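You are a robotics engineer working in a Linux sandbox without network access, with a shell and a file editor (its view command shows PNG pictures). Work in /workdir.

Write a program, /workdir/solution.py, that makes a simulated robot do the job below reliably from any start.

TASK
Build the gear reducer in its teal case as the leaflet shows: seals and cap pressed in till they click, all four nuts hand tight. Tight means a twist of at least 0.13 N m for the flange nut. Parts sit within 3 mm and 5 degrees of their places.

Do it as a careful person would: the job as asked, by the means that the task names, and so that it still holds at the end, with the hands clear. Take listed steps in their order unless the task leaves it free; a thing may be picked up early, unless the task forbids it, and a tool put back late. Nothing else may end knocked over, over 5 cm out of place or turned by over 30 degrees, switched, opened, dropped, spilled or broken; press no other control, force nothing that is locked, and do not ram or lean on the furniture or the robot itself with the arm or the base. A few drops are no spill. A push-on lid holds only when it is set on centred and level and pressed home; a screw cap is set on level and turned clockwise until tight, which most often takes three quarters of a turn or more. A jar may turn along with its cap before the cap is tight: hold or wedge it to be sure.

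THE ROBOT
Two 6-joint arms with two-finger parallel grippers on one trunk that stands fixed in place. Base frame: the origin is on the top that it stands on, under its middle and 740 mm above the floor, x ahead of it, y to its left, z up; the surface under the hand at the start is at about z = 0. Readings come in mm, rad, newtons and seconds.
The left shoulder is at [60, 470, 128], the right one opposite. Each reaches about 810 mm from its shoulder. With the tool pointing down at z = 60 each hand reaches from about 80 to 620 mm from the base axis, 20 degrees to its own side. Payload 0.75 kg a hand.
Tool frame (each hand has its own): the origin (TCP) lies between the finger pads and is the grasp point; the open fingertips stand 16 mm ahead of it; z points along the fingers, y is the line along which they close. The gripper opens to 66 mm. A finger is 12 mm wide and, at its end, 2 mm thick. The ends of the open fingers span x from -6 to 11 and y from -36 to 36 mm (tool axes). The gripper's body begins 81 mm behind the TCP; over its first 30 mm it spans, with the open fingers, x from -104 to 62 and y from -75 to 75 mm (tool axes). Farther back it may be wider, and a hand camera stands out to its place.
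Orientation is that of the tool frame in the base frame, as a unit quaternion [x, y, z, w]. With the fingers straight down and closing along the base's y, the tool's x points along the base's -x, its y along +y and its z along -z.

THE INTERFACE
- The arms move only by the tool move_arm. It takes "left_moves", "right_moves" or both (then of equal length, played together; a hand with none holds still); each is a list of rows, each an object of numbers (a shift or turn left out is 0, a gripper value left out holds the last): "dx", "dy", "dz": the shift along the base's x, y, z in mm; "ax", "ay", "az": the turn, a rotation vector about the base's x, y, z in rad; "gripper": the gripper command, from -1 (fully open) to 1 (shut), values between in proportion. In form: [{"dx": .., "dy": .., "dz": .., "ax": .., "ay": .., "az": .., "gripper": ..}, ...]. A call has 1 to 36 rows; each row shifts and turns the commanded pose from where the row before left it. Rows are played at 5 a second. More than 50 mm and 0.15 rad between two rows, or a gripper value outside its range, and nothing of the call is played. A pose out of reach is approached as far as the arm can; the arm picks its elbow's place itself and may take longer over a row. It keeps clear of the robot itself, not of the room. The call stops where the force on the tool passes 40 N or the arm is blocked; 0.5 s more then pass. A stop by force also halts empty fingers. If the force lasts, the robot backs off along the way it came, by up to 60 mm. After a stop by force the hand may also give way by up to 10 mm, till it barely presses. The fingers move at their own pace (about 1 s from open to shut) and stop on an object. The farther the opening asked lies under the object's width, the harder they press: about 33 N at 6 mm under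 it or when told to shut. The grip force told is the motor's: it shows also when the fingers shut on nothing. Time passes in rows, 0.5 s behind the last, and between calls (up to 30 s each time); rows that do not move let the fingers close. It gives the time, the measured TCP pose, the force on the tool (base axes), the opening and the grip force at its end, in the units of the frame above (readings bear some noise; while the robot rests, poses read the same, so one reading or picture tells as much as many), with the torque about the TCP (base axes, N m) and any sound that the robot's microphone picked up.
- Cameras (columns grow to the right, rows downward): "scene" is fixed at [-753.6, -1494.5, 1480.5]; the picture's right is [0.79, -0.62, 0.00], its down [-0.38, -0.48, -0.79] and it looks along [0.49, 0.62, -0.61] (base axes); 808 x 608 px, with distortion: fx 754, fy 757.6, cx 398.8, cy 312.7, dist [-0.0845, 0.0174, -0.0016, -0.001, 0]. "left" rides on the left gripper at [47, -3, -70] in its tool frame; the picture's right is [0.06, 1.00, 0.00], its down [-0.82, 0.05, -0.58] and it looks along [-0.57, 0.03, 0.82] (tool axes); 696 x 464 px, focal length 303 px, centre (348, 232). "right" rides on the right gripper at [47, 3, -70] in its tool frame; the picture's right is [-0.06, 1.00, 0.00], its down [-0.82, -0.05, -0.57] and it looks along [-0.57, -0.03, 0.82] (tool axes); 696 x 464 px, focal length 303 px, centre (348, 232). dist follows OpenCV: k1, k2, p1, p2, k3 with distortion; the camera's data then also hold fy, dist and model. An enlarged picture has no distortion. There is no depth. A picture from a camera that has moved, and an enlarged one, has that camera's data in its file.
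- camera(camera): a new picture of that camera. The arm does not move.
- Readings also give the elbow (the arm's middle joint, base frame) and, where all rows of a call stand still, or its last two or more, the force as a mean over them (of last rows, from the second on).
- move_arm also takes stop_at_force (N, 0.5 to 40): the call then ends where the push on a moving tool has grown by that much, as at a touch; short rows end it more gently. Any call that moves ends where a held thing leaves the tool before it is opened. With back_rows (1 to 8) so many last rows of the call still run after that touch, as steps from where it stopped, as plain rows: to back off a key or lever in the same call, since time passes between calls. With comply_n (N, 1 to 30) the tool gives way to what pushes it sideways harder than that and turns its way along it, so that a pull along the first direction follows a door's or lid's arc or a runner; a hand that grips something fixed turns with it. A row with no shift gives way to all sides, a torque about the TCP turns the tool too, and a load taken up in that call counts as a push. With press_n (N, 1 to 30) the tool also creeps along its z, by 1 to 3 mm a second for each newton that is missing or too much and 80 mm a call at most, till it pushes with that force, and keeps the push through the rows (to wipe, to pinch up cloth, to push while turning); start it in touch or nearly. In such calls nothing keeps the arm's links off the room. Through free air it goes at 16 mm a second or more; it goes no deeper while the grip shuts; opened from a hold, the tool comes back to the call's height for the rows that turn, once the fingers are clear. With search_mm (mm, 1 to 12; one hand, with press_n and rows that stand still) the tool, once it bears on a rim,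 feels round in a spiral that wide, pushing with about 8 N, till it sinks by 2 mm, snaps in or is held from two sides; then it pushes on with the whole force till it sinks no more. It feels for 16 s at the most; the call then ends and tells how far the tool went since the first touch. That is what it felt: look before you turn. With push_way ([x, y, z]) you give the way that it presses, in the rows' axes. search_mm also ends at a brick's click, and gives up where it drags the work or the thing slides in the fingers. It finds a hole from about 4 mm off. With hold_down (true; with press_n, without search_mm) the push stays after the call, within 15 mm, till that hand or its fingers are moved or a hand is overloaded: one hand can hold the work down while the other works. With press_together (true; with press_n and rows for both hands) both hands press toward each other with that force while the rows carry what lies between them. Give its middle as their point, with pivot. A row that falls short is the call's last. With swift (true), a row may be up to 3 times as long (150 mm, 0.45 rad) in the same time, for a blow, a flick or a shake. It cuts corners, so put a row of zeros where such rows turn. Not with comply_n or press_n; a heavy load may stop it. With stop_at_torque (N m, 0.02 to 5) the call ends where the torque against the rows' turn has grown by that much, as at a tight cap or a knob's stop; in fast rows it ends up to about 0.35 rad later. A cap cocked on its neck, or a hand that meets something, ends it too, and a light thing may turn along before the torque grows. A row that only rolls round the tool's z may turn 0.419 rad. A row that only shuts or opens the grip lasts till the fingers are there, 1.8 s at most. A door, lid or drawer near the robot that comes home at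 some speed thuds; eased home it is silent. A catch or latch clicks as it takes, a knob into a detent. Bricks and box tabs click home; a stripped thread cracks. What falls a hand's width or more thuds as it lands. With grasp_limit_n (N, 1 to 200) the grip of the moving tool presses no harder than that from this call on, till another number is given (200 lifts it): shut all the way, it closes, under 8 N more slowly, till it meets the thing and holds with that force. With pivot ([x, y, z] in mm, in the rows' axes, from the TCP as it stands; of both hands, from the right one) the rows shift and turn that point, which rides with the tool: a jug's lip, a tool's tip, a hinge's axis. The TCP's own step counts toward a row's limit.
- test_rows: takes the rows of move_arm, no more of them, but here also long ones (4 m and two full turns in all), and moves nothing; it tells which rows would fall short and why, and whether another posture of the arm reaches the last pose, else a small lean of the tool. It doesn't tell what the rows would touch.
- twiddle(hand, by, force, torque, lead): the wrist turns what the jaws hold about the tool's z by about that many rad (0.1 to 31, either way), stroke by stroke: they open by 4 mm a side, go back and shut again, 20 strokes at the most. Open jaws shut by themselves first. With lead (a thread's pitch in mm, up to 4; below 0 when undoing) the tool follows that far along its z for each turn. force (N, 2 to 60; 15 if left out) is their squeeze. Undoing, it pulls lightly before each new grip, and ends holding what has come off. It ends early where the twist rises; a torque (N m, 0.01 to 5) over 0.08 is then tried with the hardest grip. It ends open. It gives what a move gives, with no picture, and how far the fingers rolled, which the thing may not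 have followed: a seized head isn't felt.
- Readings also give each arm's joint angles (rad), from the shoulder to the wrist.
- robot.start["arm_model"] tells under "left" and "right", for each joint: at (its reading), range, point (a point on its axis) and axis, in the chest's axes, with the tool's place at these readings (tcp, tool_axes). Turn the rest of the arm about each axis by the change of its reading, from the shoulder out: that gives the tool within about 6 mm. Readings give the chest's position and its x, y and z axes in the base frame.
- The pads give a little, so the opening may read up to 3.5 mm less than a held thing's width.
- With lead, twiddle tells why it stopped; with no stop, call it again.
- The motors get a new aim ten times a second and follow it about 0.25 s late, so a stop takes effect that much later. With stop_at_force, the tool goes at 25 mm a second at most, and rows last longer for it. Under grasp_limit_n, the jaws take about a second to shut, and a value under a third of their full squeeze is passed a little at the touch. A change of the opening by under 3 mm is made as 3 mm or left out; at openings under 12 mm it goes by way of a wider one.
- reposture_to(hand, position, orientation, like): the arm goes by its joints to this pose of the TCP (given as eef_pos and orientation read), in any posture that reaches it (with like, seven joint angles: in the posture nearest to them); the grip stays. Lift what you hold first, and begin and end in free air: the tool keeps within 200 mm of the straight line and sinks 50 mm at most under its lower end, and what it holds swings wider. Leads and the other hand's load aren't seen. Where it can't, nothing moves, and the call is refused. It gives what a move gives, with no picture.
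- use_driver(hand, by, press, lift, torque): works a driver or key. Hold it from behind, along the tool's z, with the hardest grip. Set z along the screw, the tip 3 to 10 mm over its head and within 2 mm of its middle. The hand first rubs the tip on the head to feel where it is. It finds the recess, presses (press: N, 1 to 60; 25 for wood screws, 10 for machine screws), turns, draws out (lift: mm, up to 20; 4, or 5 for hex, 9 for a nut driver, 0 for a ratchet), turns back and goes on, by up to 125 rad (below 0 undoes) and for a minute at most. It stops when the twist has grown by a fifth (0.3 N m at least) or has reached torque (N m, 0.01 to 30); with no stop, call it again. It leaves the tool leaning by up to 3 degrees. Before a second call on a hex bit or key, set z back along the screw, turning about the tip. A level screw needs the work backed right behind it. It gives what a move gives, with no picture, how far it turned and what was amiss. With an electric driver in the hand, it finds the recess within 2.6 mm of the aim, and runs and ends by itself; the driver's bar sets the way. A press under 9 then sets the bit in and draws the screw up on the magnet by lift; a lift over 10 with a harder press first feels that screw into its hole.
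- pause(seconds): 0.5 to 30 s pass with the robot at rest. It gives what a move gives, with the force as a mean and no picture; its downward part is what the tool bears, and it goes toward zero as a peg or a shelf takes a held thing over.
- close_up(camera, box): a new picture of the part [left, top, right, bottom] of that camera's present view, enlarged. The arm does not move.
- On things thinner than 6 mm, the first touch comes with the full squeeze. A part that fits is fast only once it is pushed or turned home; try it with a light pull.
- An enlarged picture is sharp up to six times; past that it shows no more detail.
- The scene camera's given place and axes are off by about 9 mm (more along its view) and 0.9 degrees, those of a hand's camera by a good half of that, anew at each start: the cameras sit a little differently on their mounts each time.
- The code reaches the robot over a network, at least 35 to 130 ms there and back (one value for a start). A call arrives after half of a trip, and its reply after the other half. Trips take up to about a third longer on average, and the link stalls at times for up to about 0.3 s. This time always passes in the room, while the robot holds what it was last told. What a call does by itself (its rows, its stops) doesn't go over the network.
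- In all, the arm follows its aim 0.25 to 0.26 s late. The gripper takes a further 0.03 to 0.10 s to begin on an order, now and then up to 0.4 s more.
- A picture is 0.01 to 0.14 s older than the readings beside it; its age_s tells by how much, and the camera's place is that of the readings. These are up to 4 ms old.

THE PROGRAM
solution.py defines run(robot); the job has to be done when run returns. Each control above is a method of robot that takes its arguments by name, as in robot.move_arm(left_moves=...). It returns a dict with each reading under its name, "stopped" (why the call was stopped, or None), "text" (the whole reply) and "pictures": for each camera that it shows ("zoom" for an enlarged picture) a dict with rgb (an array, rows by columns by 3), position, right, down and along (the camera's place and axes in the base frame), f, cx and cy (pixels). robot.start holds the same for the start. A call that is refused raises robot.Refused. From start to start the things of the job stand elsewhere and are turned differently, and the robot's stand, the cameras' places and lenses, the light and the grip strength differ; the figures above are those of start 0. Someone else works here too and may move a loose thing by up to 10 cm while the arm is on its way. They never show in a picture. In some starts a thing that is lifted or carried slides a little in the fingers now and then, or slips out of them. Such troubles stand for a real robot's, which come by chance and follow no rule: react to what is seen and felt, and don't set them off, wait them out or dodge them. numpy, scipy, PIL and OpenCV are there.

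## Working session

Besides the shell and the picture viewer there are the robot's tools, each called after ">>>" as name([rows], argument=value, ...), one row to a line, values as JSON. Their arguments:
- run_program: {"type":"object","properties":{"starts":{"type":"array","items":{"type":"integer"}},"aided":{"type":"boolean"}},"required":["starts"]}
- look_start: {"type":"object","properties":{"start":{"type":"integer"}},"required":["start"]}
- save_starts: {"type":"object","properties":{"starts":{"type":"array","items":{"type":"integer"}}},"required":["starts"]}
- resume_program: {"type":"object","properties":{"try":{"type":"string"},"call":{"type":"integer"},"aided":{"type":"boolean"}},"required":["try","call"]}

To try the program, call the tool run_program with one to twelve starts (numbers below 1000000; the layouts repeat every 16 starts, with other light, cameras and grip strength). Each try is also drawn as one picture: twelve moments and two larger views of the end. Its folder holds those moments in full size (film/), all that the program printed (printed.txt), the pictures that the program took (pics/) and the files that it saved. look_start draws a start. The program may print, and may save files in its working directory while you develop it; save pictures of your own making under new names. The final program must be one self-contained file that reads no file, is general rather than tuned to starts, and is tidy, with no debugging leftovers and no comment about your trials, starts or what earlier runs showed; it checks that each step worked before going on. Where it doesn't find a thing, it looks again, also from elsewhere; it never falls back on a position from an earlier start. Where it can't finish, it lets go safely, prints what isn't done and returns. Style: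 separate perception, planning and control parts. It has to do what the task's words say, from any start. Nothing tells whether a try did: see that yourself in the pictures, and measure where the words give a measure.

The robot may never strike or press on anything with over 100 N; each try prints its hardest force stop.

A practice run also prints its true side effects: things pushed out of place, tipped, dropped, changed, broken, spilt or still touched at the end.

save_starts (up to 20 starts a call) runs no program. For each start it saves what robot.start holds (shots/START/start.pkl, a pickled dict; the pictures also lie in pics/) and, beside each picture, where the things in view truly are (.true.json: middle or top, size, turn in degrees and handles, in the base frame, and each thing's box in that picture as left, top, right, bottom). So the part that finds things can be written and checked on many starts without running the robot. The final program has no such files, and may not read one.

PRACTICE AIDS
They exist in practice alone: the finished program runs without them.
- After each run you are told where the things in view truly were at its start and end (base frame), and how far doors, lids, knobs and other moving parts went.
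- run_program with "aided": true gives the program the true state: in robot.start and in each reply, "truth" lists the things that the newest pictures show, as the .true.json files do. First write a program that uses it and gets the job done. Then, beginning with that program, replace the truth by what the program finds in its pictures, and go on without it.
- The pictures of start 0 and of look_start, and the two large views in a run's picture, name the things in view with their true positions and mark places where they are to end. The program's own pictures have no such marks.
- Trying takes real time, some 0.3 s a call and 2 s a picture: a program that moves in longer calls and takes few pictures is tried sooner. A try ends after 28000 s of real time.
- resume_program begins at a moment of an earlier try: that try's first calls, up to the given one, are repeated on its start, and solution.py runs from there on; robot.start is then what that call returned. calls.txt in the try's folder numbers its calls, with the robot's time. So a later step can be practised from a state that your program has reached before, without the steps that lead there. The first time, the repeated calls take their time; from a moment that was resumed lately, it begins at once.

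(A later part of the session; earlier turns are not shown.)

```bash
cd /workdir; cat src/n_job.py src/m_skills.py
```

```text
# ======================================================================================
# CONTROL: the leaflet's steps
# ======================================================================================

ATTEMPTS = 8
MESHING = tuple(np.array([0, 0.5, 0.25, -0.25]) * 2 * np.pi / PINION.fold)
KEYING = tuple(rad([0, 0, 3, -3, 6, -6]))
NUT_TRAVEL = 9.0                # how far a nut's thread takes it down


@dataclass
class Step:
    """A part and its seat, which is given in the case's frame."""
    name: str
    part: Part
    seat: Seat
    slack: float                # how far above its seat the part may seem to stand when it is home
    spans: tuple = ()           # the openings at which the fingertips can press on it
    clicks: bool = False

    @property
    def forces(self):
        """How hard the part may be pressed, go after go. A nut gets as many goes."""
        return (35, 35, 35) if self.clicks else (14, 20, 28) if self.spans or self.part is NUT else ()

    def has_entered(self, miss):
        """Whether a part that is so far off its place can be pressed or screwed home from there."""
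        if self.part is NUT:
            return length(miss[:2]) < 2.2 and miss[2] < self.seat.entry - 3
        return length(miss[:2]) < 4

    def is_home(self, miss):
        if self.part is GASKET:
            return length(miss[:2]) < 2.2 and miss[2] < self.slack
        return length(miss[:2]) < 2.2 and miss[2] < self.slack and length(miss[3:5]) < rad(4.2)


def at(y, z, x=0.0):
    return pose([x, y, z])


STEPS = [
    Step("large bearing in the case", LARGE_BEARING, Seat(at(OUTPUT, 17), (6.9,), 3), 2.8, (36,)),
    Step("layshaft's bearing in the case", SMALL_BEARING, Seat(at(LAY, 17), (6.9,), 3), 2.8, (24, 16)),
    Step("pinion's bearing in the case", SMALL_BEARING, Seat(at(INPUT, 17), (6.9,), 3), 2.8, (24, 16)),
    Step("hollow shaft", HOLLOW_SHAFT, Seat(at(OUTPUT, 18), (11,)), 5.5),
    Step("wheel", WHEEL, Seat(at(OUTPUT, 32), (74, 19), keyed=True, hosts=(HOLLOW_SHAFT,), twists=KEYING), 8),
    Step("sleeve", SLEEVE, Seat(at(OUTPUT, 58), (48,), 2), 4),
    Step("layshaft", LAYSHAFT, Seat(at(LAY, 18), (13, 10), twists=MESHING), 4),
    Step("input pinion", PINION, Seat(at(INPUT, 18), (16, 10), twists=MESHING), 4.5),
    Step("gasket", GASKET, Seat(at(0, 67.5), release=37.5, keyed=True, by_eye=True), 25),
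    Step("cover", COVER, Seat(at(0, 69.5), (33.5, 5.5), keyed=True, hosts=(LAYSHAFT, PINION, GASKET)), 3),
    Step("large bearing in the cover", LARGE_BEARING, Seat(at(OUTPUT, 75.5), (30.5,), 12.7, hosts=(COVER,)), 3, (36,)),
    Step("layshaft's bearing in the cover", SMALL_BEARING, Seat(at(LAY, 75.5), (17,), 13.5, hosts=(COVER,)), 2.8, (22,)),
    Step("pinion's bearing in the cover", SMALL_BEARING, Seat(at(INPUT, 75.5), (46.5,), 13.5, hosts=(COVER,)), 2.8, (22,)),
    Step("small seal", SMALL_SEAL, Seat(at(INPUT, 86.5), (35.5,), 3, hosts=(COVER,)), 5.5, (24,), clicks=True),
    Step("cap", CAP, Seat(at(LAY, 86.5), release=3.5, hosts=(COVER,), by_eye=True), 5.5, (16,), clicks=True),
    Step("large seal", LARGE_SEAL, Seat(at(OUTPUT, 87.5), (18.5,), 2, hosts=(COVER,)), 5.5, (35,), clicks=True),
    *(Step(f"nut {number}", NUT, Seat(at(y, 84.8, x), (18.2,), NUT_TRAVEL, hosts=(COVER,)), 2.6)
      for number, (x, y) in enumerate(STUDS, 1)),
]


class Job:
    """Works through the steps, checks each one and mends what went wrong."""

    def __init__(self, robot):
        self.cell, self.bench = Cell(robot), None
        self.todo, self.surveys = list(STEPS), 0

    def _take_stock(self, views):
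        take_stock(views, self.bench, [step.part for step in self.todo], [arm.shoulder for arm in self.cell.arms.values()])
        self.surveys += 1
        note("STOCK", [(item.part.name, item.place.round().tolist(), np.round(getattr(item, "why", 0), 2).tolist()) for item in self.bench.loose])

    def look_round(self):
        views = self.cell.look_round()
        robot = [Item(MAST, pose([-10, 0, 0]))] + [Item(PEDESTAL, pose(arm.shoulder * (1, 1, 0))) for arm in self.cell.arms.values()]
        self.bench = Bench(self.cell.case, robot)
        self._take_stock(views)

    def _search(self, step):
        """Looks at the whole bench anew. If a part for the step is short there and stands on its seat, gives that."""
        self._take_stock(self.cell.sweep_again(self.surveys))
        if sum(item.part is step.part for item in self.bench.loose) < sum(other.part is step.part for other in self.todo):
            item = Item(step.part, self.bench.case.pose @ step.seat.pose)
            if inspect(self.cell, self.bench, item, step.seat.entry) is not None:
                return item
        return None

    def _seat(self, step):
        """A step's seat in the base frame."""
        frame = self.bench.case.pose @ step.seat.pose
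        if step.part is WHEEL:
            shaft = self.bench.fitted_one(HOLLOW_SHAFT)
            find_key(self.cell, shaft)
            frame[:3, :3] = shaft.pose[:3, :3]
        hosts = tuple(item for item in self.bench.fitted if item.part in step.seat.hosts)
        return replace(step.seat, pose=frame, hosts=hosts)

    def _reach_for(self, part, seat):
        """A hand that stands over a part of this kind and has a way to move it."""
        items = [item for item in self.bench.loose if item.part is part]
        items = [item for item in items if self.bench.on_case(item)] or items
        for _ in range(3):
            hold = plan_move(self.bench, self.cell.arms, items, seat)
            if hold is None:
                raise Missing(f"no {part.name} is within reach")
            note("PLAN", part.name, hold.item.place, hold.side, hold.grip.toll, np.degrees([*hold.slant, hold.taken, hold.set_down]), round(hold.merit), hold.seat is seat)
            carrier, items = Carrier(self.cell, self.bench, hold), [hold.item]
            if carrier.approach():
                break
        return carrier

    def _move_part(self, carrier):
        """Carries out one move. A part that does not go in is put back."""
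        carrier.pick()
        try:
            carrier.insert()
        except Slipped:
            raise
        except Trouble:
            carrier.put_back()
            raise
        carrier.let_go()

    def _fetch(self, step):
        """Brings a step's part to its seat, by way of the table if no hand can do it in one move."""
        seat = self._seat(step)
        for _ in range(3):
            carrier = self._reach_for(step.part, seat)
            try:
                self._move_part(carrier)
            except Slipped as slip:
                self.bench.loose.remove(carrier.item)
                lost_at = carrier.pose
                carrier.leave()
                if length((lost_at - seat.pose)[:2, 3]) > 15:
                    raise Missing(str(slip)) from slip
                return Item(step.part, seat.pose.copy())
            if carrier.seat is seat:
                self.bench.loose.remove(carrier.item)
                return carrier.item
        raise Trouble(f"the {step.part.name} does not get to its place")

    def _secure(self, step, item, clicks):
        """Presses or screws a part home as far as it needs that. Gives whether it is home, and where it was last seen."""
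        pressed, tight, seen = None, False, None
        for force in (*step.forces, None):
            if step.clicks and self.cell.link.clicks > clicks:
                return True, seen
            seen = inspect(self.cell, self.bench, item, step.seat.entry)
            if seen is None:
                break
            miss = difference(seen, item.pose)
            if step.is_home(miss) and (tight if step.part is NUT else not step.clicks or force is None):
                return True, seen
            if force is None or not step.has_entered(miss):
                break
            if step.part is NUT:
                item.pose[:3, :3] = turn(heading(seen[:3, 0]) * Z)
                tight = Fastener(self.cell, self.bench, item, float(np.clip(miss[2], 0, NUT_TRAVEL))).run()
            else:
                pressed = press(self.cell, self.bench, item, step.spans, force, pressed)
        return False, seen

    def do(self, step):
        """Goes at a step until its part is seen to be home."""
        bench, clicks = self.bench, self.cell.link.clicks
        placed, lost = None, False
        for _ in range(ATTEMPTS):
            try:
                if placed is None:
                    placed, lost = self._search(step) if lost else None, False
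                    placed = placed or self._fetch(step)
                    bench.fitted.append(placed)
                home, seen = self._secure(step, placed, clicks)
                if home:
                    return
                bench.fitted.remove(placed)
                placed = None
                if seen is None:
                    raise Missing(f"the {step.part.name} is not in its place")
                bench.loose.append(Item(step.part, seen))
            except Trouble as trouble:
                print(f"{step.name}: {trouble}")
                note("TROUBLE", repr(trouble))
                lost |= isinstance(trouble, Missing)
        raise Hopeless(f"the {step.part.name} could not be fitted")

    def build(self):
        if self.bench is None:
            self.look_round()
        while self.todo:
            note(begin(self))
            self.do(self.todo[0])
            del self.todo[0]

    def stand_clear(self):
        for hand in (self.cell.active, *self.cell.hands.values()):
            try:
                self.cell.park(hand)
            except Trouble as trouble:
                print(trouble)


def run(robot):
    job = Job(robot)
    try:
        job.build()
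    except (Trouble, Hopeless) as reason:
        print(f"Stopped: {reason}. Not done: {', '.join(step.name for step in job.todo)}.")
    else:
        print("The gear reducer is built.")
    job.stand_clear()

# ======================================================================================
# CONTROL: carrying parts
# ======================================================================================

# Where a part is tried, one after the other, when it does not enter its seat.
PECKS = np.vstack([np.zeros((3, 3)), (0.5 + 0.1 * np.arange(15))[:, None] * radial(2.4 * np.arange(15))])
# By how much the opening that is asked exceeds the gasket's width, pinch after pinch. Any less may buckle it.
LIGHT_PINCHES = (0.3,) * 15 + (0.2,) * 10 + (0.1,) * 15


def around(points, margin):
    return np.vstack([points + margin * way for way in (X, -X, Y, -Y)])


def case_offset(view, bench):
    """The small motion that takes the case to where it appears from the arm's present posture."""
    fit = measure_assembly(view, bench)
    note("case seen", round(fit.share, 2), fit.matched, deg(difference(fit.pose, bench.case.pose)))
    return fit.pose @ inverse(bench.case.pose) if fit.share > 0.35 and fit.matched > 60 else np.eye(4)


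class Carrier:
    """A hand that takes one part to a seat."""

    def __init__(self, cell, bench, hold):
        self.bench, self.hold = bench, hold
        self.item, self.part, self.seat, self.grip = hold.item, hold.item.part, hold.seat, hold.grip
        self.hand = cell.take(hold.side)
        self.grasp, self.spin = hold.grasp, hold.set_down - hold.taken
        self.in_hand, self.holding = inverse(self.grasp), False
        self.target, self.offset, self.aside = None, np.eye(4), np.zeros(3)

    @property
    def pose(self):
        return self.hand.tool @ self.in_hand

    @property
    def pads(self):
        """The point of the part that lies between the fingertips."""
        return carry(self.grasp, FINGERTIPS)

    # ---- picking up

    @property
    def at_part(self):
        return self.item.pose @ self.grasp

    def _over(self, height):
        """The tool's pose with its fingertips so far from touching the part."""
        return raised(self.at_part, (self.part.height - self.grip.low if self.item.upright else 18) + height)

    def _sight(self, reach):
        view = self.hand.look(around(self.item.hull, reach + 4))
        if self.bench.on_case(self.item):
            fit = measure_on_case(view, self.part, self.bench.uncovered(self.item), self.item.pose, 0)
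        else:
            fit = measure_on_table(view, self.item, reach)
        note("sight", self.part.name, round(fit.share, 2), deg(difference(fit.pose, self.item.pose)))
        if fit.share < self.part.plain:
            raise Missing(f"the {self.part.name} is not where it was")
        if self.part in (PINION, LAYSHAFT):
            teeth_turned = heading((inverse(self.item.pose) @ fit.pose)[:3, 0])
            self.grasp, self.spin = pose(axes=turn(-teeth_turned * Z)) @ self.grasp, self.spin + teeth_turned
        self.item.pose = fit.pose

    def approach(self):
        """Goes over the part and measures it. Tells whether it stands as the plan took it to."""
        self.hand.travel(within_reach(self.hand.arm, self._over(35)), CLEAR_LEVEL, opening=WIDEST)
        self.hand.grip(WIDEST)
        planned = self.at_part
        self._sight(9)
        change = difference(self.at_part, planned)
        return length(change[:3]) < 8 and length(change[3:]) < rad(6)

    def _straddle(self):
        """Brings the open fingers round the part."""
        hand, grip = self.hand, self.grip
        for _ in range(4):
            if hand.move(self._over(14), pace=20):
                raise Trouble(f"the {hand.side} arm does not get to the {self.part.name}")
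            hand.grip(WIDEST)
            self._sight(3)
            hand.move(self._over(5), pace=10, opening=grip.width + 2 * grip.room)
            hand.settle(self._over(5), sideways=1.5, upward=2.5)
            if hand.descend(self.at_part):
                return
            note("STALLED", deg(difference(hand.tool, self.at_part)))
        raise Missing(f"the fingers do not get round the {self.part.name}")

    def _pinch_lightly(self):
        """The fingers never stop quite where they are told, so they close anew until they just hold."""
        for margin in LIGHT_PINCHES:
            self.hand.grip(self.grip.width + 6.5)
            self.hand.grip(self.grip.width + margin)
            note("pinch", margin, self.hand.opening, self.hand.squeeze)
            if self.hand.squeeze > 1.1 and self.hand.opening < self.grip.width + 0.3:
                return
        raise Slipped("the gasket is not between the fingers")

    def pick(self):
        hand = self.hand
        self._straddle()
        note("at grasp", deg(difference(hand.tool, self.at_part)))
        if self.part is GASKET:
            self._pinch_lightly()
        else:
            hand.grip(0)
        note("gripped", hand.opening, self.grip.width)
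        self.in_hand = inverse(hand.tool) @ self.item.pose
        self.in_hand[1, 3] += (carry(inverse(self.grasp), self.pads) - carry(self.in_hand, self.pads))[1]
        self.holding = True
        self.check_grip()
< truncated lines 330-347 >
...         self.in_hand = inverse(view.tool) @ fit.pose
        elif self.part is GASKET:
            raise Slipped("the gasket is not between the fingers")

    # ---- setting down

    def _measure_case(self):
        if self.bench.on_case(Item(self.part, self.target)):
            view = self.hand.look()
            if self.part is not GASKET:
                view.hide(carry(self.pose, self.part.hull))
            self.offset = case_offset(view, self.bench)

    def _goal(self, height):
        return shifted(self.offset @ self.target, height * Z + self.aside) @ inverse(self.in_hand)

    @property
    def release(self):
        """The height at which the fingers have to let go. It is greater if they hold the part lower than planned."""
        lower = (self.pads - carry(inverse(self.in_hand), FINGERTIPS))[2]
        return self.seat.release + (max(0.0, lower) if self.seat.release > 0 else 0.0)

    def _lower(self, height, pace, push):
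        """Lowers the part to a height. Tells whether it got there without more than this push."""
        self.hand.lower(self._goal(height), self.in_hand[:3, 3], pace, push)
        note("   low %.1f" % height, self.aside[:2], deg(difference(self.pose, self.offset @ self.target)), self.hand.force, round(self.hand.push, 1))
        return self.height < height + 2 and self.hand.push < push

    def _go(self, height, **options):
        """Moves the part to a height above its seat."""
        self.hand.move(self._goal(height), point=self.in_hand[:3, 3], **options)
        note("   go %.1f" % height, self.aside[:2], deg(difference(self.pose, self.offset @ self.target)), self.hand.force)

    @property
    def height(self):
        return (self.pose - self.offset @ self.target)[2, 3]

    @property
    def off_centre(self):
        """How far sideways the part's worst point is from where it is to go."""
        ends = self.part.hull[self.part.hull[:, 2] < 1] if self.seat.keyed else np.zeros((1, 3))
        return np.linalg.norm((carry(self.pose, ends) - carry(self.offset @ self.target, ends))[:, :2], axis=1).max()

    def bring(self, target, entry):
        """Carries the part to just above the height at which it meets its seat."""
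        hand = self.hand
        self.target, self.offset, self.aside = target, np.eye(4), np.zeros(3)
        self.measure()
        hang = max((tool[2, 3] - carry(tool @ self.in_hand, self.part.hull)[:, 2].min() for tool in (hand.tool, self._goal(0))))
        hand.travel(within_reach(hand.arm, self._goal(entry + 60)), CLEAR_LEVEL - TIP + hang,
                    pace=20 if self.part.radius > 30 else 35)
        for height, pace in ((entry + 16, 12), (entry + 9, 8)):
            self.measure()
            self._measure_case()
            self._go(height, pace=pace)

    def _slide_in(self, start):
        """Lowers the part from a height, lightly at each rim, until it is in or catches. Tells whether it is in."""
        for rim in (rim for rim in self.seat.rims if rim < start):
            if self.height > rim + 6.5:
                self._lower(rim + 4, pace=5, push=12)
            if not self._lower(max(rim - 3.5, self.release), pace=2.5, push=5) and self.height > rim - 4.5:
                break
        else:
            if self.height > self.release + 1.2:
                self._lower(self.release, pace=4, push=9)
        return self.height < self.release + np.clip(self.seat.rims[-1] - 1.6 - self.release, 1.5, 3.5)

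    def _feel_in(self):
        """Slides the part in. Where it catches, it is lifted a little and tried at another place and turn."""
        seat, target = self.seat, self.target
        start, turns = seat.entry + 4, 0
        for attempt, self.aside in enumerate(PECKS):
            self.target = spun(target, seat.twists[turns % len(seat.twists)])
            if attempt or self.height > start + 2:
                self._go(start, pace=5, touch=start < seat.entry)
            if attempt:
                self.measure()
            if attempt % 6 == 5:
                self._measure_case()
            if self._slide_in(start):
                note("ENTERED", attempt)
                return
            caught = min((rim for rim in seat.rims if rim > self.height - 3), default=seat.entry)
            start = 4 + (seat.entry if caught > seat.entry - 10 else caught)
            turns += caught < seat.rims[-1] + 10
        raise Trouble(f"the {self.part.name} does not enter its place")

    def _centre(self):
        """Sets the part at the height of its release again and again until it stands well centred there."""
        for attempt in range(14):
            self._go(self.release + 6, pace=5)
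            self._go(self.release, pace=3, touch=True)
            self.measure()
            note("centre", attempt, self.off_centre, self.height)
            if self.off_centre < 0.8 + 0.05 * attempt and self.height < self.release + 2.5 + 0.15 * attempt:
                return
        raise Trouble(f"the {self.part.name} does not come to stand over its place")

    def insert(self):
        seat = self.seat
        self.bring(spun(seat.pose, self.spin), seat.entry)
        if seat.by_eye:
            self._centre()
        elif seat.rims:
            self._feel_in()
        else:
            self._lower(seat.release, pace=3, push=5)

    def let_go(self):
        """Opens as far as there is room and lifts the fingers clear. The part is then taken to be at its target."""
        hand, grip = self.hand, self.grip
        clearance = self.bench.clearance([self.item])
        fitting = (gap for gap in np.arange(grip.ease, 2, -1) if clearance(carry(hand.tool, hand_points(grip.width + 2 * gap))) > 1)
        opening = grip.width + 2 * next(fitting, 2.0)
        for _ in range(4):
            if hand.grip(opening) > grip.width + 1.5:
                break
            note("WEDGED", hand.opening)
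            hand.rise(3)
        self.holding, self.item.pose = False, self.target
        self.withdraw()
        if grip.aside:
            self._strip()

    def _strip(self):
        """A ring that has stayed on the finger in its bore is taken down again, and the finger is opened against its seat."""
        for _ in range(3):
            view = self.hand.look(around(carry(self.pose, self.part.hull), 7))
            fit = measure_in_hand(view, self.part, self.pose, True)
            note("clings?", round(fit.share, 2))
            if fit.share < 0.55:
                return
            self.in_hand = inverse(view.tool) @ fit.pose
            self._go(self.seat.entry + 6, pace=8)
            self._lower(self.release, pace=3, push=8)
            self.hand.grip(self.hand.opening + 5)
            self.withdraw()

    def withdraw(self):
        self.hand.rise(max(30.0, self.item.hull[:, 2].max() + 30 - self.hand.aim[2, 3],
                           self.bench.on_case(self.item) * (STUD_TOP + 25 - self.hand.aim[2, 3])))

    def leave(self):
        """Goes up and away after the part has been lost."""
        self.holding = False
        self.hand.grip(self.grip.width + 6)
        self.hand.rise(max(20.0, CLEAR_LEVEL - self.hand.aim[2, 3]))

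    def put_back(self):
        """Lifts the part out of wherever it is and sets it down where it came from."""
        self.hand.rise(max(10.0, STUD_TOP + 25 - self.pose[2, 3]))
        try:
            self.bring(self.item.pose, 0)
        except Trouble:
            self.check_grip()
            self.target, self.offset = raised(self.pose, -self.pose[2, 3]), np.eye(4)
        self._lower(0, pace=3, push=5)
        self.let_go()


# ======================================================================================
# CONTROL: checking, pressing and tightening
# ======================================================================================


def inspect(cell, bench, item, highest):
    """Where a part that should be at its place in the case truly is, or None if it is not seen there from any side."""
    for swing in (0.0, 0.9, -0.9):
        hand = cell.view_of(carry(item.pose, item.part.height * Z), swing)
        offset = case_offset(hand.look(), bench)
        view = hand.look(around(item.hull, 12))
        fit = measure_on_case(view, item.part, bench.uncovered(item), offset @ item.pose, highest)
        note("INSPECT", item.part.name, round(fit.share, 2), fit.matched, deg(difference(fit.pose, offset @ item.pose)))
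        note(tell(item.part))
        if fit.share > item.part.plain:
            return inverse(offset) @ fit.pose
    return None


def press(cell, bench, item, spans, force, avoid=None):
    """Presses on a part with both fingertips. Gives the pose in which it did."""
    plan = plan_press(bench, cell.arms, item, spans, avoid)
    if plan is None:
        raise Trouble(f"no hand gets at the {item.part.name} to press it")
    side, goal, span = plan
    hand, clicks = cell.take(side), cell.link.clicks
    hand.travel(within_reach(hand.arm, raised(goal, 60)), CLEAR_LEVEL, opening=WIDEST)
    goal = case_offset(hand.look(), bench) @ goal
    hand.move(raised(goal, 26), pace=15, opening=span)
    hand.move(raised(goal, 18), pace=8)
    hand.move(raised(goal, -2), pace=4, touch=True)
    note("touched", side, span, deg(difference(hand.tool, goal)), hand.force)
    hand.bear_down(force, clicks)
    hand.move(raised(goal, 25), raised(goal, 60), pace=12)
    return goal


def find_key(cell, shaft):
    """Looks round the hollow shaft for its key, and turns the shaft's frame to it."""
    hand = cell.take("right")
    inward = heading(hand.arm.shoulder - shaft.place)

    def look_from(direction):
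        facing = inward + np.clip(wrap(direction - inward), -2.7, 2.7) + np.pi
        stand = within_reach(hand.arm, pose(shaft.place + (shaft.part.height + 35) * Z, tool_axes(facing)))
        hand.travel(stand, stand[2, 3], opening=WIDEST)
        score, frame = measure_key(hand.look(around(carry(shaft.pose, [10 * Z, 75 * Z]), 22)), shaft.pose)
        note("key", round(score, 3), round(np.degrees(heading(frame[:3, 0])) + 90, 1))
        return score, frame

    for swing in rad([0, 80, 150, 40, -40, -80, -150, -115, 115]):
        score, frame = look_from(inward + swing)
        if score > 0.14:
            score, frame = look_from(heading(frame[:3, 0]))
            if score > 0.15:
                shaft.pose = frame
                return
    raise Trouble("the hollow shaft's key is not seen")


class Fastener:
    """A hand that runs a nut down its stud, stroke by stroke, and tightens it."""
    PITCH, FLAT, OPEN = 1.5, np.pi / 3, 30.0
    TIGHT = 0.25

    def __init__(self, cell, bench, nut, travel):
        self.grip, self.height = replace(NUT.grips[0], low=5.5), travel
        plan = plan_strokes(cell.arms, nut.place + travel * Z)
        if plan is None:
            raise Hopeless("no hand can turn a nut on one of the studs")
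        side, self.lean, self.half = plan
        self.hand, self.foot = cell.take(side), nut.place
        self.outward = heading(self.foot - self.hand.arm.shoulder)
        self.flats = heading(nut.pose[:3, 0]) + self.grip.facings[0]
        self.hand.travel(within_reach(self.hand.arm, raised(self._at(self.outward), 55)), CLEAR_LEVEL, opening=WIDEST)
        self.foot = carry(case_offset(self.hand.look(), bench), self.foot)
        self.idle = 0.0             # the twist read while the nut turns freely
        self.turned = 0.0
        note("strokes", side, np.degrees([self.lean, self.half]))

    @property
    def facing(self):
        return self.outward + wrap(heading(self.hand.tool[:3, 1]) - np.pi / 2 - self.outward)

    def _at(self, facing, lower=0.0):
        return pose(self.foot + (self.height - lower) * Z) @ grasp_pose(self.grip, facing, self.lean)

    def _arc(self, start, end, lower=0.0):
        count = int(abs(end - start) / 0.13) + 1
        return [self._at(start + (end - start) * share, lower * share) for share in np.arange(1, count + 1) / count]

    def _stroke_start(self):
        """The facing farthest anticlockwise at which the pads lie on two flats."""
        return self.flats + self.FLAT * np.floor((self.outward + self.half + 0.2 - self.flats) / self.FLAT)

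    def _take_hold(self):
        """Swings the open fingers back round the nut and closes them on its flats."""
        hand = self.hand
        start, lower = self._stroke_start(), 0.0
        hand.move(*self._arc(self.facing, start))
        for _ in range(5):
            hand.settle(self._at(start, lower), sideways=1.5, tries=5)
            width = hand.grip(0)
            if 14 < width < 19.3:
                return start
            note("nut width", width, hand.above(self._at(start)))
            hand.grip(self.OPEN)
            lower += -1.5 if width > 19 else 2.5
            hand.move(self._at(start, lower - 3), self._at(start, lower), pace=4)
        raise Trouble("the fingers find no nut on the stud")

    def _twist(self):
        """Turns the gripped nut on in small steps. Tells whether it stands a tight nut's twist."""
        start = self.facing
        for angle in start - 0.04 * np.arange(1, 12):
            self.hand.move(self._at(angle), touch=True)
            note("   twist", round(start - angle, 2), round(start - self.facing, 3), self.hand.torque, self.idle, self.hand.opening)
            if self.hand.torque[2] - self.idle > self.TIGHT:
                self.hand.move(self._at(self.facing), touch=True)
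                return True
        return False

    def _stroke(self, start):
        """Turns the gripped nut on. Tells whether it has stopped and stands a tight nut's twist."""
        end = self.outward - self.half
        lower = self.PITCH * (start - end) / (2 * np.pi) + (2.0 if self.turned < 4 else 0)
        if self.hand.move(*self._arc(start, end, lower), touch=True, stop_at_torque=self.TIGHT):
            return self._twist()
        self.idle = self.hand.torque[2]
        return False

    def run(self):
        """Turns the nut until it is tight, and tries that once more with a new grip. Tells whether it got so."""
        hand, tight = self.hand, 0
        hand.move(raised(self._at(self._stroke_start()), 16), pace=20, opening=self.OPEN)
        hand.move(self._at(self._stroke_start()), pace=6)
        try:
            while tight < 2 and self.turned < 55:
                start = self._take_hold()
                try:
                    tight = tight + 1 if (self._twist() if tight else self._stroke(start)) else 0
                except Slipped:
                    tight = 0
                self.flats, swept = self.facing, max(0.3, start - self.facing)
                self.height = max(0.0, self.height - self.PITCH * swept / (2 * np.pi))
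                self.turned += swept
                note("turned %.1f" % self.turned, hand.tool[:3, 3] - self.foot, round(self.height, 1), hand.opening, hand.force, hand.torque, tight)
                hand.grip(self.OPEN)
            return tight == 2
        finally:
            hand.grip(self.OPEN)
            hand.rise(45)
```

```bash
cd /workdir; sed -n 100,135p src/m_skills.py; cat src/k_hand.py src/l_cell.py
```

```text
    def pick(self):
        hand = self.hand
        self._straddle()
        note("at grasp", deg(difference(hand.tool, self.at_part)))
        if self.part is GASKET:
            self._pinch_lightly()
        else:
            hand.grip(0)
        note("gripped", hand.opening, self.grip.width)
        self.in_hand = inverse(hand.tool) @ self.item.pose
        self.in_hand[1, 3] += (carry(inverse(self.grasp), self.pads) - carry(self.in_hand, self.pads))[1]
        self.holding = True
        self.check_grip()
        hand.rise(max(30.0, self.seat.pose[2, 3] + self.seat.entry + 15 - self.item.place[2]) if self.bench.on_case(self.item) else 30.0)

    @property
    def has_part(self):
        return self.holding and -5 < self.hand.opening - self.grip.width < 3

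    def check_grip(self):
        if not self.has_part:
            raise Slipped(f"the {self.part.name} is not between the fingers")

    def measure(self):
        """Measures the part in the fingers."""
        self.check_grip()
        view = self.hand.look(around(carry(self.pose, self.part.hull), 7))
        fit = measure_in_hand(view, self.part, self.pose, self.part is GASKET or self.hold.slant[1] != 0)
        note("in hand", round(fit.share, 2), fit.matched, deg(difference(inverse(view.tool) @ fit.pose, self.in_hand)), deg(difference(inverse(view.tool) @ fit.pose, inverse(self.grasp))))
        if fit.share > 0.35:
            self.in_hand = inverse(view.tool) @ fit.pose
        elif self.part is GASKET:
            raise Slipped("the gasket is not between the fingers")

    # ---- setting down

# ======================================================================================
# CONTROL: the arms
# ======================================================================================

ROW_KEYS = ("dx", "dy", "dz", "ax", "ay", "az")
WIDEST = 66.0
FINGERTIPS = np.array([PAD, 0, TIP])
# How widely each joint's resting place scatters from move to move.
SCATTER = np.array([1.7, 1.5, 4.0, 1.9, 3.5, 2.4]) / 1000
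# Joint steps too small to be worth starting: the other joints make up for them.
STICKING = np.array([0.4, 13.0, 1.0, 1.0, 0.8, 1.5]) / 1000


class Trouble(Exception):
    """Something did not work as it should, and may be tried again."""


class Missing(Trouble):
    """A part is not where it was thought to be."""


class Slipped(Trouble):
    """A part has left the fingers."""


class Hopeless(Exception):
    """The job cannot be finished."""


def joint_play(arm, q):
    """Half the play that friction leaves between each joint and its command."""
    span = length((arm.tool(q)[:3, 3] - arm.shoulder)[:2])
    return np.array([2.6, 2 + 0.03 * span, 6.5, 3.2, 2.5, 2.4]) / 1000


class Link:
    """The robot with its newest readings and a count of the clicks that it has heard."""

    def __init__(self, robot):
        self.robot, self.readings, self.clicks = robot, robot.start, 0

    def move(self, **arguments):
        """Plays one call. Gives why it was stopped, refused or fell short, or None."""
        try:
            self.readings = self.robot.move_arm(**arguments)
        except self.robot.Refused as refusal:
            return f"refused: {refusal}"
        lines = self.readings["text"].splitlines()
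        self.clicks += any(line.startswith("heard") and ("snap" in line or "click" in line) for line in lines)
        return self.readings["stopped"] or next((line for line in lines if "out of reach" in line), None)

    def picture(self, camera, box=None):
        reply = self.robot.camera(camera=camera) if box is None else self.robot.close_up(camera=camera, box=box)
        return reply["pictures"][camera if box is None else "zoom"]


class Hand:
    """An arm with its gripper and camera. Its goals are true poses of the tool."""

    def __init__(self, link, side, calibration):
        self.link, self.side, self.calibration = link, side, calibration
        self.arm = calibration.arms[side]
        self.lose_course()
        self.unloaded = 0.0         # the highest upward force read in free air hereabouts
        self.camera = View(link.readings["pictures"][side], side, self.read, self.opening)

    def _reading(self, name):
        return self.link.readings[f"{self.side}_{name}"]

    @property
    def read(self):
        return pose(self._reading("eef_pos"), Rotation.from_quat(self._reading("orientation")).as_matrix())

    @property
    def tool(self):
        return self.calibration.tool(self.side, self.read)

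    @property
    def opening(self):
        return self._reading("gripper_width")

    @property
    def force(self):
        return np.array(self._reading("wrist_force"))

    @property
    def torque(self):
        return np.array(self._reading("torque"))

    @property
    def squeeze(self):
        return self._reading("gripper_force")

    # ---- pictures

    def _view(self, picture):
        return self.calibration.place(View(picture, self.side, self.read, self.opening))

    def look(self, points=None):
        """A picture, enlarged to hold these points if any are given."""
        if points is None:
            return self._view(self.link.picture(self.side))
        camera, size = self.camera, np.array(self.camera.rgb.shape[1::-1])
        camera.pose = self.tool @ self.calibration.mount(camera)
        pixels = np.clip(camera.project(points), 0, size)
        half = size / 2 * np.clip((np.ptp(pixels, axis=0) / size).max(), 1 / 6, 1)
        middle = np.clip((pixels.min(0) + pixels.max(0)) / 2, half, size - half)
        return self._view(self.link.picture(self.side, [int(edge) for edge in np.r_[middle - half, middle + half]]))

    def look_wide(self):
        """All that lies under and ahead of the hand, enlarged twice."""
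        height, width = self.camera.rgb.shape[:2]
        return self._view(side_by_side(*(self.link.picture(self.side, [left, 0, left + width // 2, height // 2])
                                         for left in (0, width // 2))))

    # ---- where the joints rest, their scatter apart

    def lose_course(self):
        self.course, self.doubt = self.arm.solve(self.read), np.full(6, 0.02 ** 2)
        self.bearing = np.zeros(6)      # the way that each joint last moved
        self.sag = np.zeros(6)          # how far each joint's command lies beyond it, play apart

    def correct_course(self):
        """A Kalman step with the readings of a hand that touches nothing."""
        surprise = self.arm.solve(self.read) - self.course
        doubt = np.maximum(self.doubt, surprise ** 2 - 4 * SCATTER ** 2)
        gain = doubt / (doubt + SCATTER ** 2)
        self.course, self.doubt = self.course + gain * surprise, doubt * (1 - gain)
        self.sag = np.clip(self.sag - gain * surprise, -0.08, 0.08)

    @property
    def aim(self):
        """Where the tool would rest if it touched nothing."""
        return self.calibration.tool(self.side, self.arm.tool(self.course))

    # ---- motions

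    def _joint_path(self, goals, pace, point):
        """Joint angles, row by row, along straight legs. A wide turn follows the joints' own way."""
        path, start = [], self.arm.tool(self.course)
        for goal in goals:
            end = self.calibration.reading_for(self.side, goal)
            q_start, q_end = self.arm.solve(start), self.arm.solve(end)
            step, roll = difference(end, start), abs(q_end - q_start)[5]
            count = int(np.ceil(max(length(step[:3]) / pace, max(length(step[3:]), roll) / 0.135, 1e-6)))
            for share in np.arange(1, count + 1) / count:
                tool = nudged(start, share * step)
                if max(length(step[3:]), roll) > 0.6:
                    tool[:3, :3] = self.arm.tool(q_start + share * (q_end - q_start))[:3, :3]
                path.append(self.arm.solve(within_reach(self.arm, tool, 5, point)))
            start = end
        return path

    def _rows(self, path, point):
        """Rows that lead the joints along a path, taking up their play where they turn back."""
        now, bearing, moving = self.course, self.bearing, np.zeros(6, bool)
        rows, command = [], self.arm.tool(now + self.sag + bearing * joint_play(self.arm, now))
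        for q in path:
            going = np.ones(6, bool)
            for joint in (1, 2, 3, 0, 4, 5):
                step = q[joint] - now[joint]
                going[joint] = abs(step) > STICKING[joint] or moving[joint] and step * bearing[joint] > 0
                if not going[joint]:
                    q = self.arm.with_joints_held(q, now, ~going, point)
            bearing = np.where(going, np.sign(q - now), bearing)
            now, moving, last = q, moving | going, command
            command = self.arm.tool(now + self.sag + bearing * joint_play(self.arm, now))
            step = difference(command, last)
            count = int(np.ceil(max(length(step[:3]) / 49.5, length(step[3:]) / 0.148, 1e-6)))
            rows += [dict(zip(ROW_KEYS, map(float, step / count))) for _ in range(count)]
        self.doubt = self.doubt + (0.025 * length(now - self.course)) ** 2 + (0.25 * SCATTER) ** 2
        self.doubt += (0.15 * (bearing - self.bearing) * joint_play(self.arm, now)) ** 2
        self.course, self.bearing = now, bearing
        return rows

    def play(self, rows, **options):
        """Plays rows. Gives why they were stopped, or None."""
        for first in range(0, len(rows), 36):
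            stopped = self.link.move(**{f"{self.side}_moves": rows[first:first + 36]}, **options)
            if stopped:
                self.lose_course()
                if "robot's body" in stopped:
                    self.arm.keep_out = min(self.arm.keep_out + 4, 192)
                if "left the tool" in stopped:
                    raise Slipped(f"the {self.side} hand has lost its part")
                return stopped
        return None

    def move(self, *goals, point=FINGERTIPS, pace=45.0, opening=None, touch=False, **options):
        """Moves through the goals. 'point' rides on the tool and is kept on its course most exactly."""
        rows = self._rows(self._joint_path(goals, pace, point), point) + [{"dz": 0.0}] * 2
        if opening is not None:
            rows[0]["gripper"] = self._grip_value(opening)
        stopped = self.play(rows, **options)
        if not (stopped or touch):
            self.correct_course()
            self.unloaded = max(self.unloaded, self.force[2])
        return stopped

    def travel(self, goal, level, pace=45.0, **options):
        """Goes up to a level, across and down to the goal. An arm that falls behind goes on more slowly."""
        for slower in (1.0, 0.5, 0.25, 0.1):
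            ends = [within_reach(self.arm, raised(end, level - end[2, 3])) for end in (self.aim, goal) if end[2, 3] < level - 5]
            stopped = self.move(*ends, goal, pace=slower * pace, **options)
            if not stopped:
                self.unloaded = self.force[2]
                return
            if "force" in stopped or "outside" in stopped:
                break
        raise Trouble(f"the {self.side} arm was stopped on its way")

    def rise(self, height):
        """Goes straight up, gently at first."""
        aim = self.aim
        self.move(raised(aim, min(12.0, height)), raised(aim, height), pace=12)

    def settle(self, goal, point=FINGERTIPS, sideways=1.0, upward=1.5, tries=3):
        """Moves in free air until a point that rides on the tool is where the goal puts it."""
        for _ in range(tries):
            miss = carry(goal, point) - carry(self.tool, point)
            if length(miss[:2]) < sideways and abs(miss[2]) < upward:
                return
            self.move(goal, point=point, pace=12)

    def above(self, goal, point=FINGERTIPS):
        return (carry(self.tool, point) - carry(goal, point))[2]

    @property
    def push(self):
        """How hard the tool bears on something below it."""
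        return self.force[2] - self.unloaded

    def lower(self, goal, point=FINGERTIPS, pace=4.0, push=5.0):
        """Goes down to a goal, aiming deeper while the joints stay behind, unless it takes more than this push.

        Gives by how much it last aimed deeper.
        """
        deeper = 0.0
        for _ in range(5):
            stopped = self.move(raised(goal, -deeper), point=point, pace=pace, touch=True)
            if stopped or self.above(goal, point) < 1.2 or self.push > push:
                break
            deeper += np.clip(self.above(goal, point), 1.5, 6)
        return deeper

    def descend(self, goal):
        """Lowers the fingers to where they may touch something. Tells whether they got there."""
        deeper = self.lower(goal, pace=6)
        if self.above(goal) < -1.2:
            self.move(raised(goal, -deeper - 0.7 * self.above(goal)), touch=True)
        return self.above(goal) < 2.0

    def bear_down(self, force, clicks):
        """Pushes down harder and harder, up to a force or until more than so many clicks are heard, and eases off."""
        depth = 0.0
        while self.link.clicks == clicks and self.force[2] < force and depth < 1.8 * force:
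            step = float(np.clip(0.7 * (force - self.force[2]), 3, 12))
            if self.play([{"dz": -step / 3}] * 3 + [{"dz": 0.0}] * 2):
                return
            depth += step
            note("   bear", depth, self.force, self.tool[:3, 3])
        if depth:
            self.play([{"dz": depth / 4}] * 4)

    @staticmethod
    def _grip_value(opening):
        return float(np.clip(1 - 2 * opening / WIDEST, -1, 1))

    def grip(self, opening):
        """Sets the fingers and waits for them."""
        self.play([{"gripper": self._grip_value(opening)}])
        return self.opening

# ======================================================================================
# CONTROL: looking round and calibrating
# ======================================================================================

CLEAR_LEVEL = 165.0
# Where each hand stops to look at the bench, and how far it leans forward there.
SWEEPS = {"left": [(380, 140, 0.15), (250, 130, -0.03), (110, 150, -0.1), (250, 340, -0.08), (440, 340, 0.0)],
          "right": [(390, -130, 0.15), (250, -120, -0.03), (110, -140, -0.1), (150, -340, -0.1), (280, -400, -0.05),
                    (380, -290, 0.0), (440, -420, 0.0), (540, -330, 0.15)]}


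class Cell:
    """The two hands and what is known of their surroundings."""

    def __init__(self, robot):
        self.link = Link(robot)
        chest = np.array(robot.start["chest position"])
        self.arms = {side: Kinematics(robot.start["arm_model"][side], chest) for side in SIDES}
        self.calibration = Calibration(self.arms)
        self.hands = {side: Hand(self.link, side, self.calibration) for side in SIDES}
        self.active = self.hands["left"]

    @property
    def case(self):
        return self.calibration.case()

    def park(self, hand):
        """Takes a hand to its own side, out of the other one's way."""
        goal = pose([330, hand.arm.shoulder[1] * 0.88, 260], tool_axes(0))
        if length(difference(goal, hand.tool)[:3]) > 30:
            hand.travel(goal, CLEAR_LEVEL + 30)

    def take(self, side):
        """Gives one hand the bench."""
        self.park(self.hands["left" if side == "right" else "right"])
        self.active = self.hands[side]
        return self.active

    def view_of(self, target, swing):
        """Brings a hand to where its camera looks down on a point."""
        stands = {side: viewpoint(hand, target, max(175.0, 240 - target[2]), swing) for side, hand in self.hands.items()}
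        hand = self.take(max(stands, key=lambda side: lean_of(stands[side]) + 0.2 * (side == self.active.side)))
        hand.travel(stands[hand.side], CLEAR_LEVEL - 15)
        hand.grip(WIDEST)
        return hand

    def calibrate_fingers(self, hand):
        """Learns how a camera sits on its hand from pictures of the fingers at three openings."""
        learned = 0
        for opening in (32, 48, WIDEST, 22, 40, 56):
            hand.grip(opening)
            view = hand.look(carry(hand.tool, [[20, -48, TIP], [-30, 48, 0]]))
            fit = fit_fingers(view, 4 if learned else 18)
            learned += fit.share > 0.62 and self.calibration.learn_fingers(view, fit)
            note("fingers", hand.side, opening, round(fit.share, 2), learned, deg(difference(fit.pose, view.tool)))
            if learned == 3:
                return
        if not learned:
            raise Hopeless(f"the {hand.side} camera does not show its fingers as expected")

    def sweep(self, hand, variant=0):
        """Pictures of one half of the bench from high up. Each variant looks from other places."""
        views = []
        for x, y, lean in SWEEPS[hand.side]:
            stand = pose([x, y, 290], tool_axes(0, lean))
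            if variant:
                other = pose(stand[:3, 3] + 40 * radial(2.4 * variant), tool_axes(0.3 * (-1) ** variant, lean))
                stand = other if reachable(hand.arm, other) else stand
            hand.travel(within_reach(hand.arm, stand), CLEAR_LEVEL, opening=WIDEST)
            views.append(hand.look_wide())
        return views

    def sweep_again(self, variant):
        """New pictures of the whole bench."""
        sides = sorted(SIDES, key=lambda side: side != self.active.side)
        return [view for side in sides for view in self.sweep(self.take(side), variant)]

    def calibrate_arm(self, hand, spins):
        """Looks at the empty case in several postures and learns the arm's errors from it."""
        learned = 0
        postures = [(250, 0, 0), (235, -0.9, 0.1), (250, -0.4, 0.45), (235, 0.9, 0.1), (300, 0.4, -0.15), (225, 0, 0.2)]
        for distance, swing, lean in postures:
            hand.travel(viewpoint(hand, carry(self.case, [0, -12, 40]), distance, swing, lean), CLEAR_LEVEL - 25)
            view = hand.look()
            if learned:
                start = best_shifts(view, empty_case, self.case, 8, 2)[0]
                fit = fit_shape(view, empty_case, start, spread(10, 3), [4, 3, 2, 1.5, 1, 1])
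            else:
                fit = search_case(view, self.case, spins, 60 if len(spins) > 1 else 36)
                if len(spins) > 1 and fit.share > 0.42:
                    self.calibration.rough_case = pose(self.case[:3, 3], turn(heading(fit.pose[:3, 0]) * Z))
            learned += fit.share > 0.42 and self.calibration.learn_case(view, fit)
            note("case", hand.side, round(fit.share, 2), learned)
        if learned < 3:
            raise Hopeless(f"the {hand.side} camera does not find the case")

    def look_round(self):
        """Calibrates both arms and gives pictures of the whole bench."""
        views = []
        for side in SIDES:
            hand = self.take(side)
            views += self.sweep(hand)
            self.calibrate_fingers(hand)
        rough = spot_case([self.calibration.place(view) for view in views])
        if rough is None:
            raise Hopeless("the case is not in sight")
        self.calibration.rough_case = pose(rough)
        for side, spins in (("right", np.arange(0, 2 * np.pi, rad(15))), ("left", [0.0])):
            hand = self.take(side)
            hand.grip(WIDEST)
            self.calibrate_arm(hand, spins)
        return [self.calibration.place(view) for view in views]
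```

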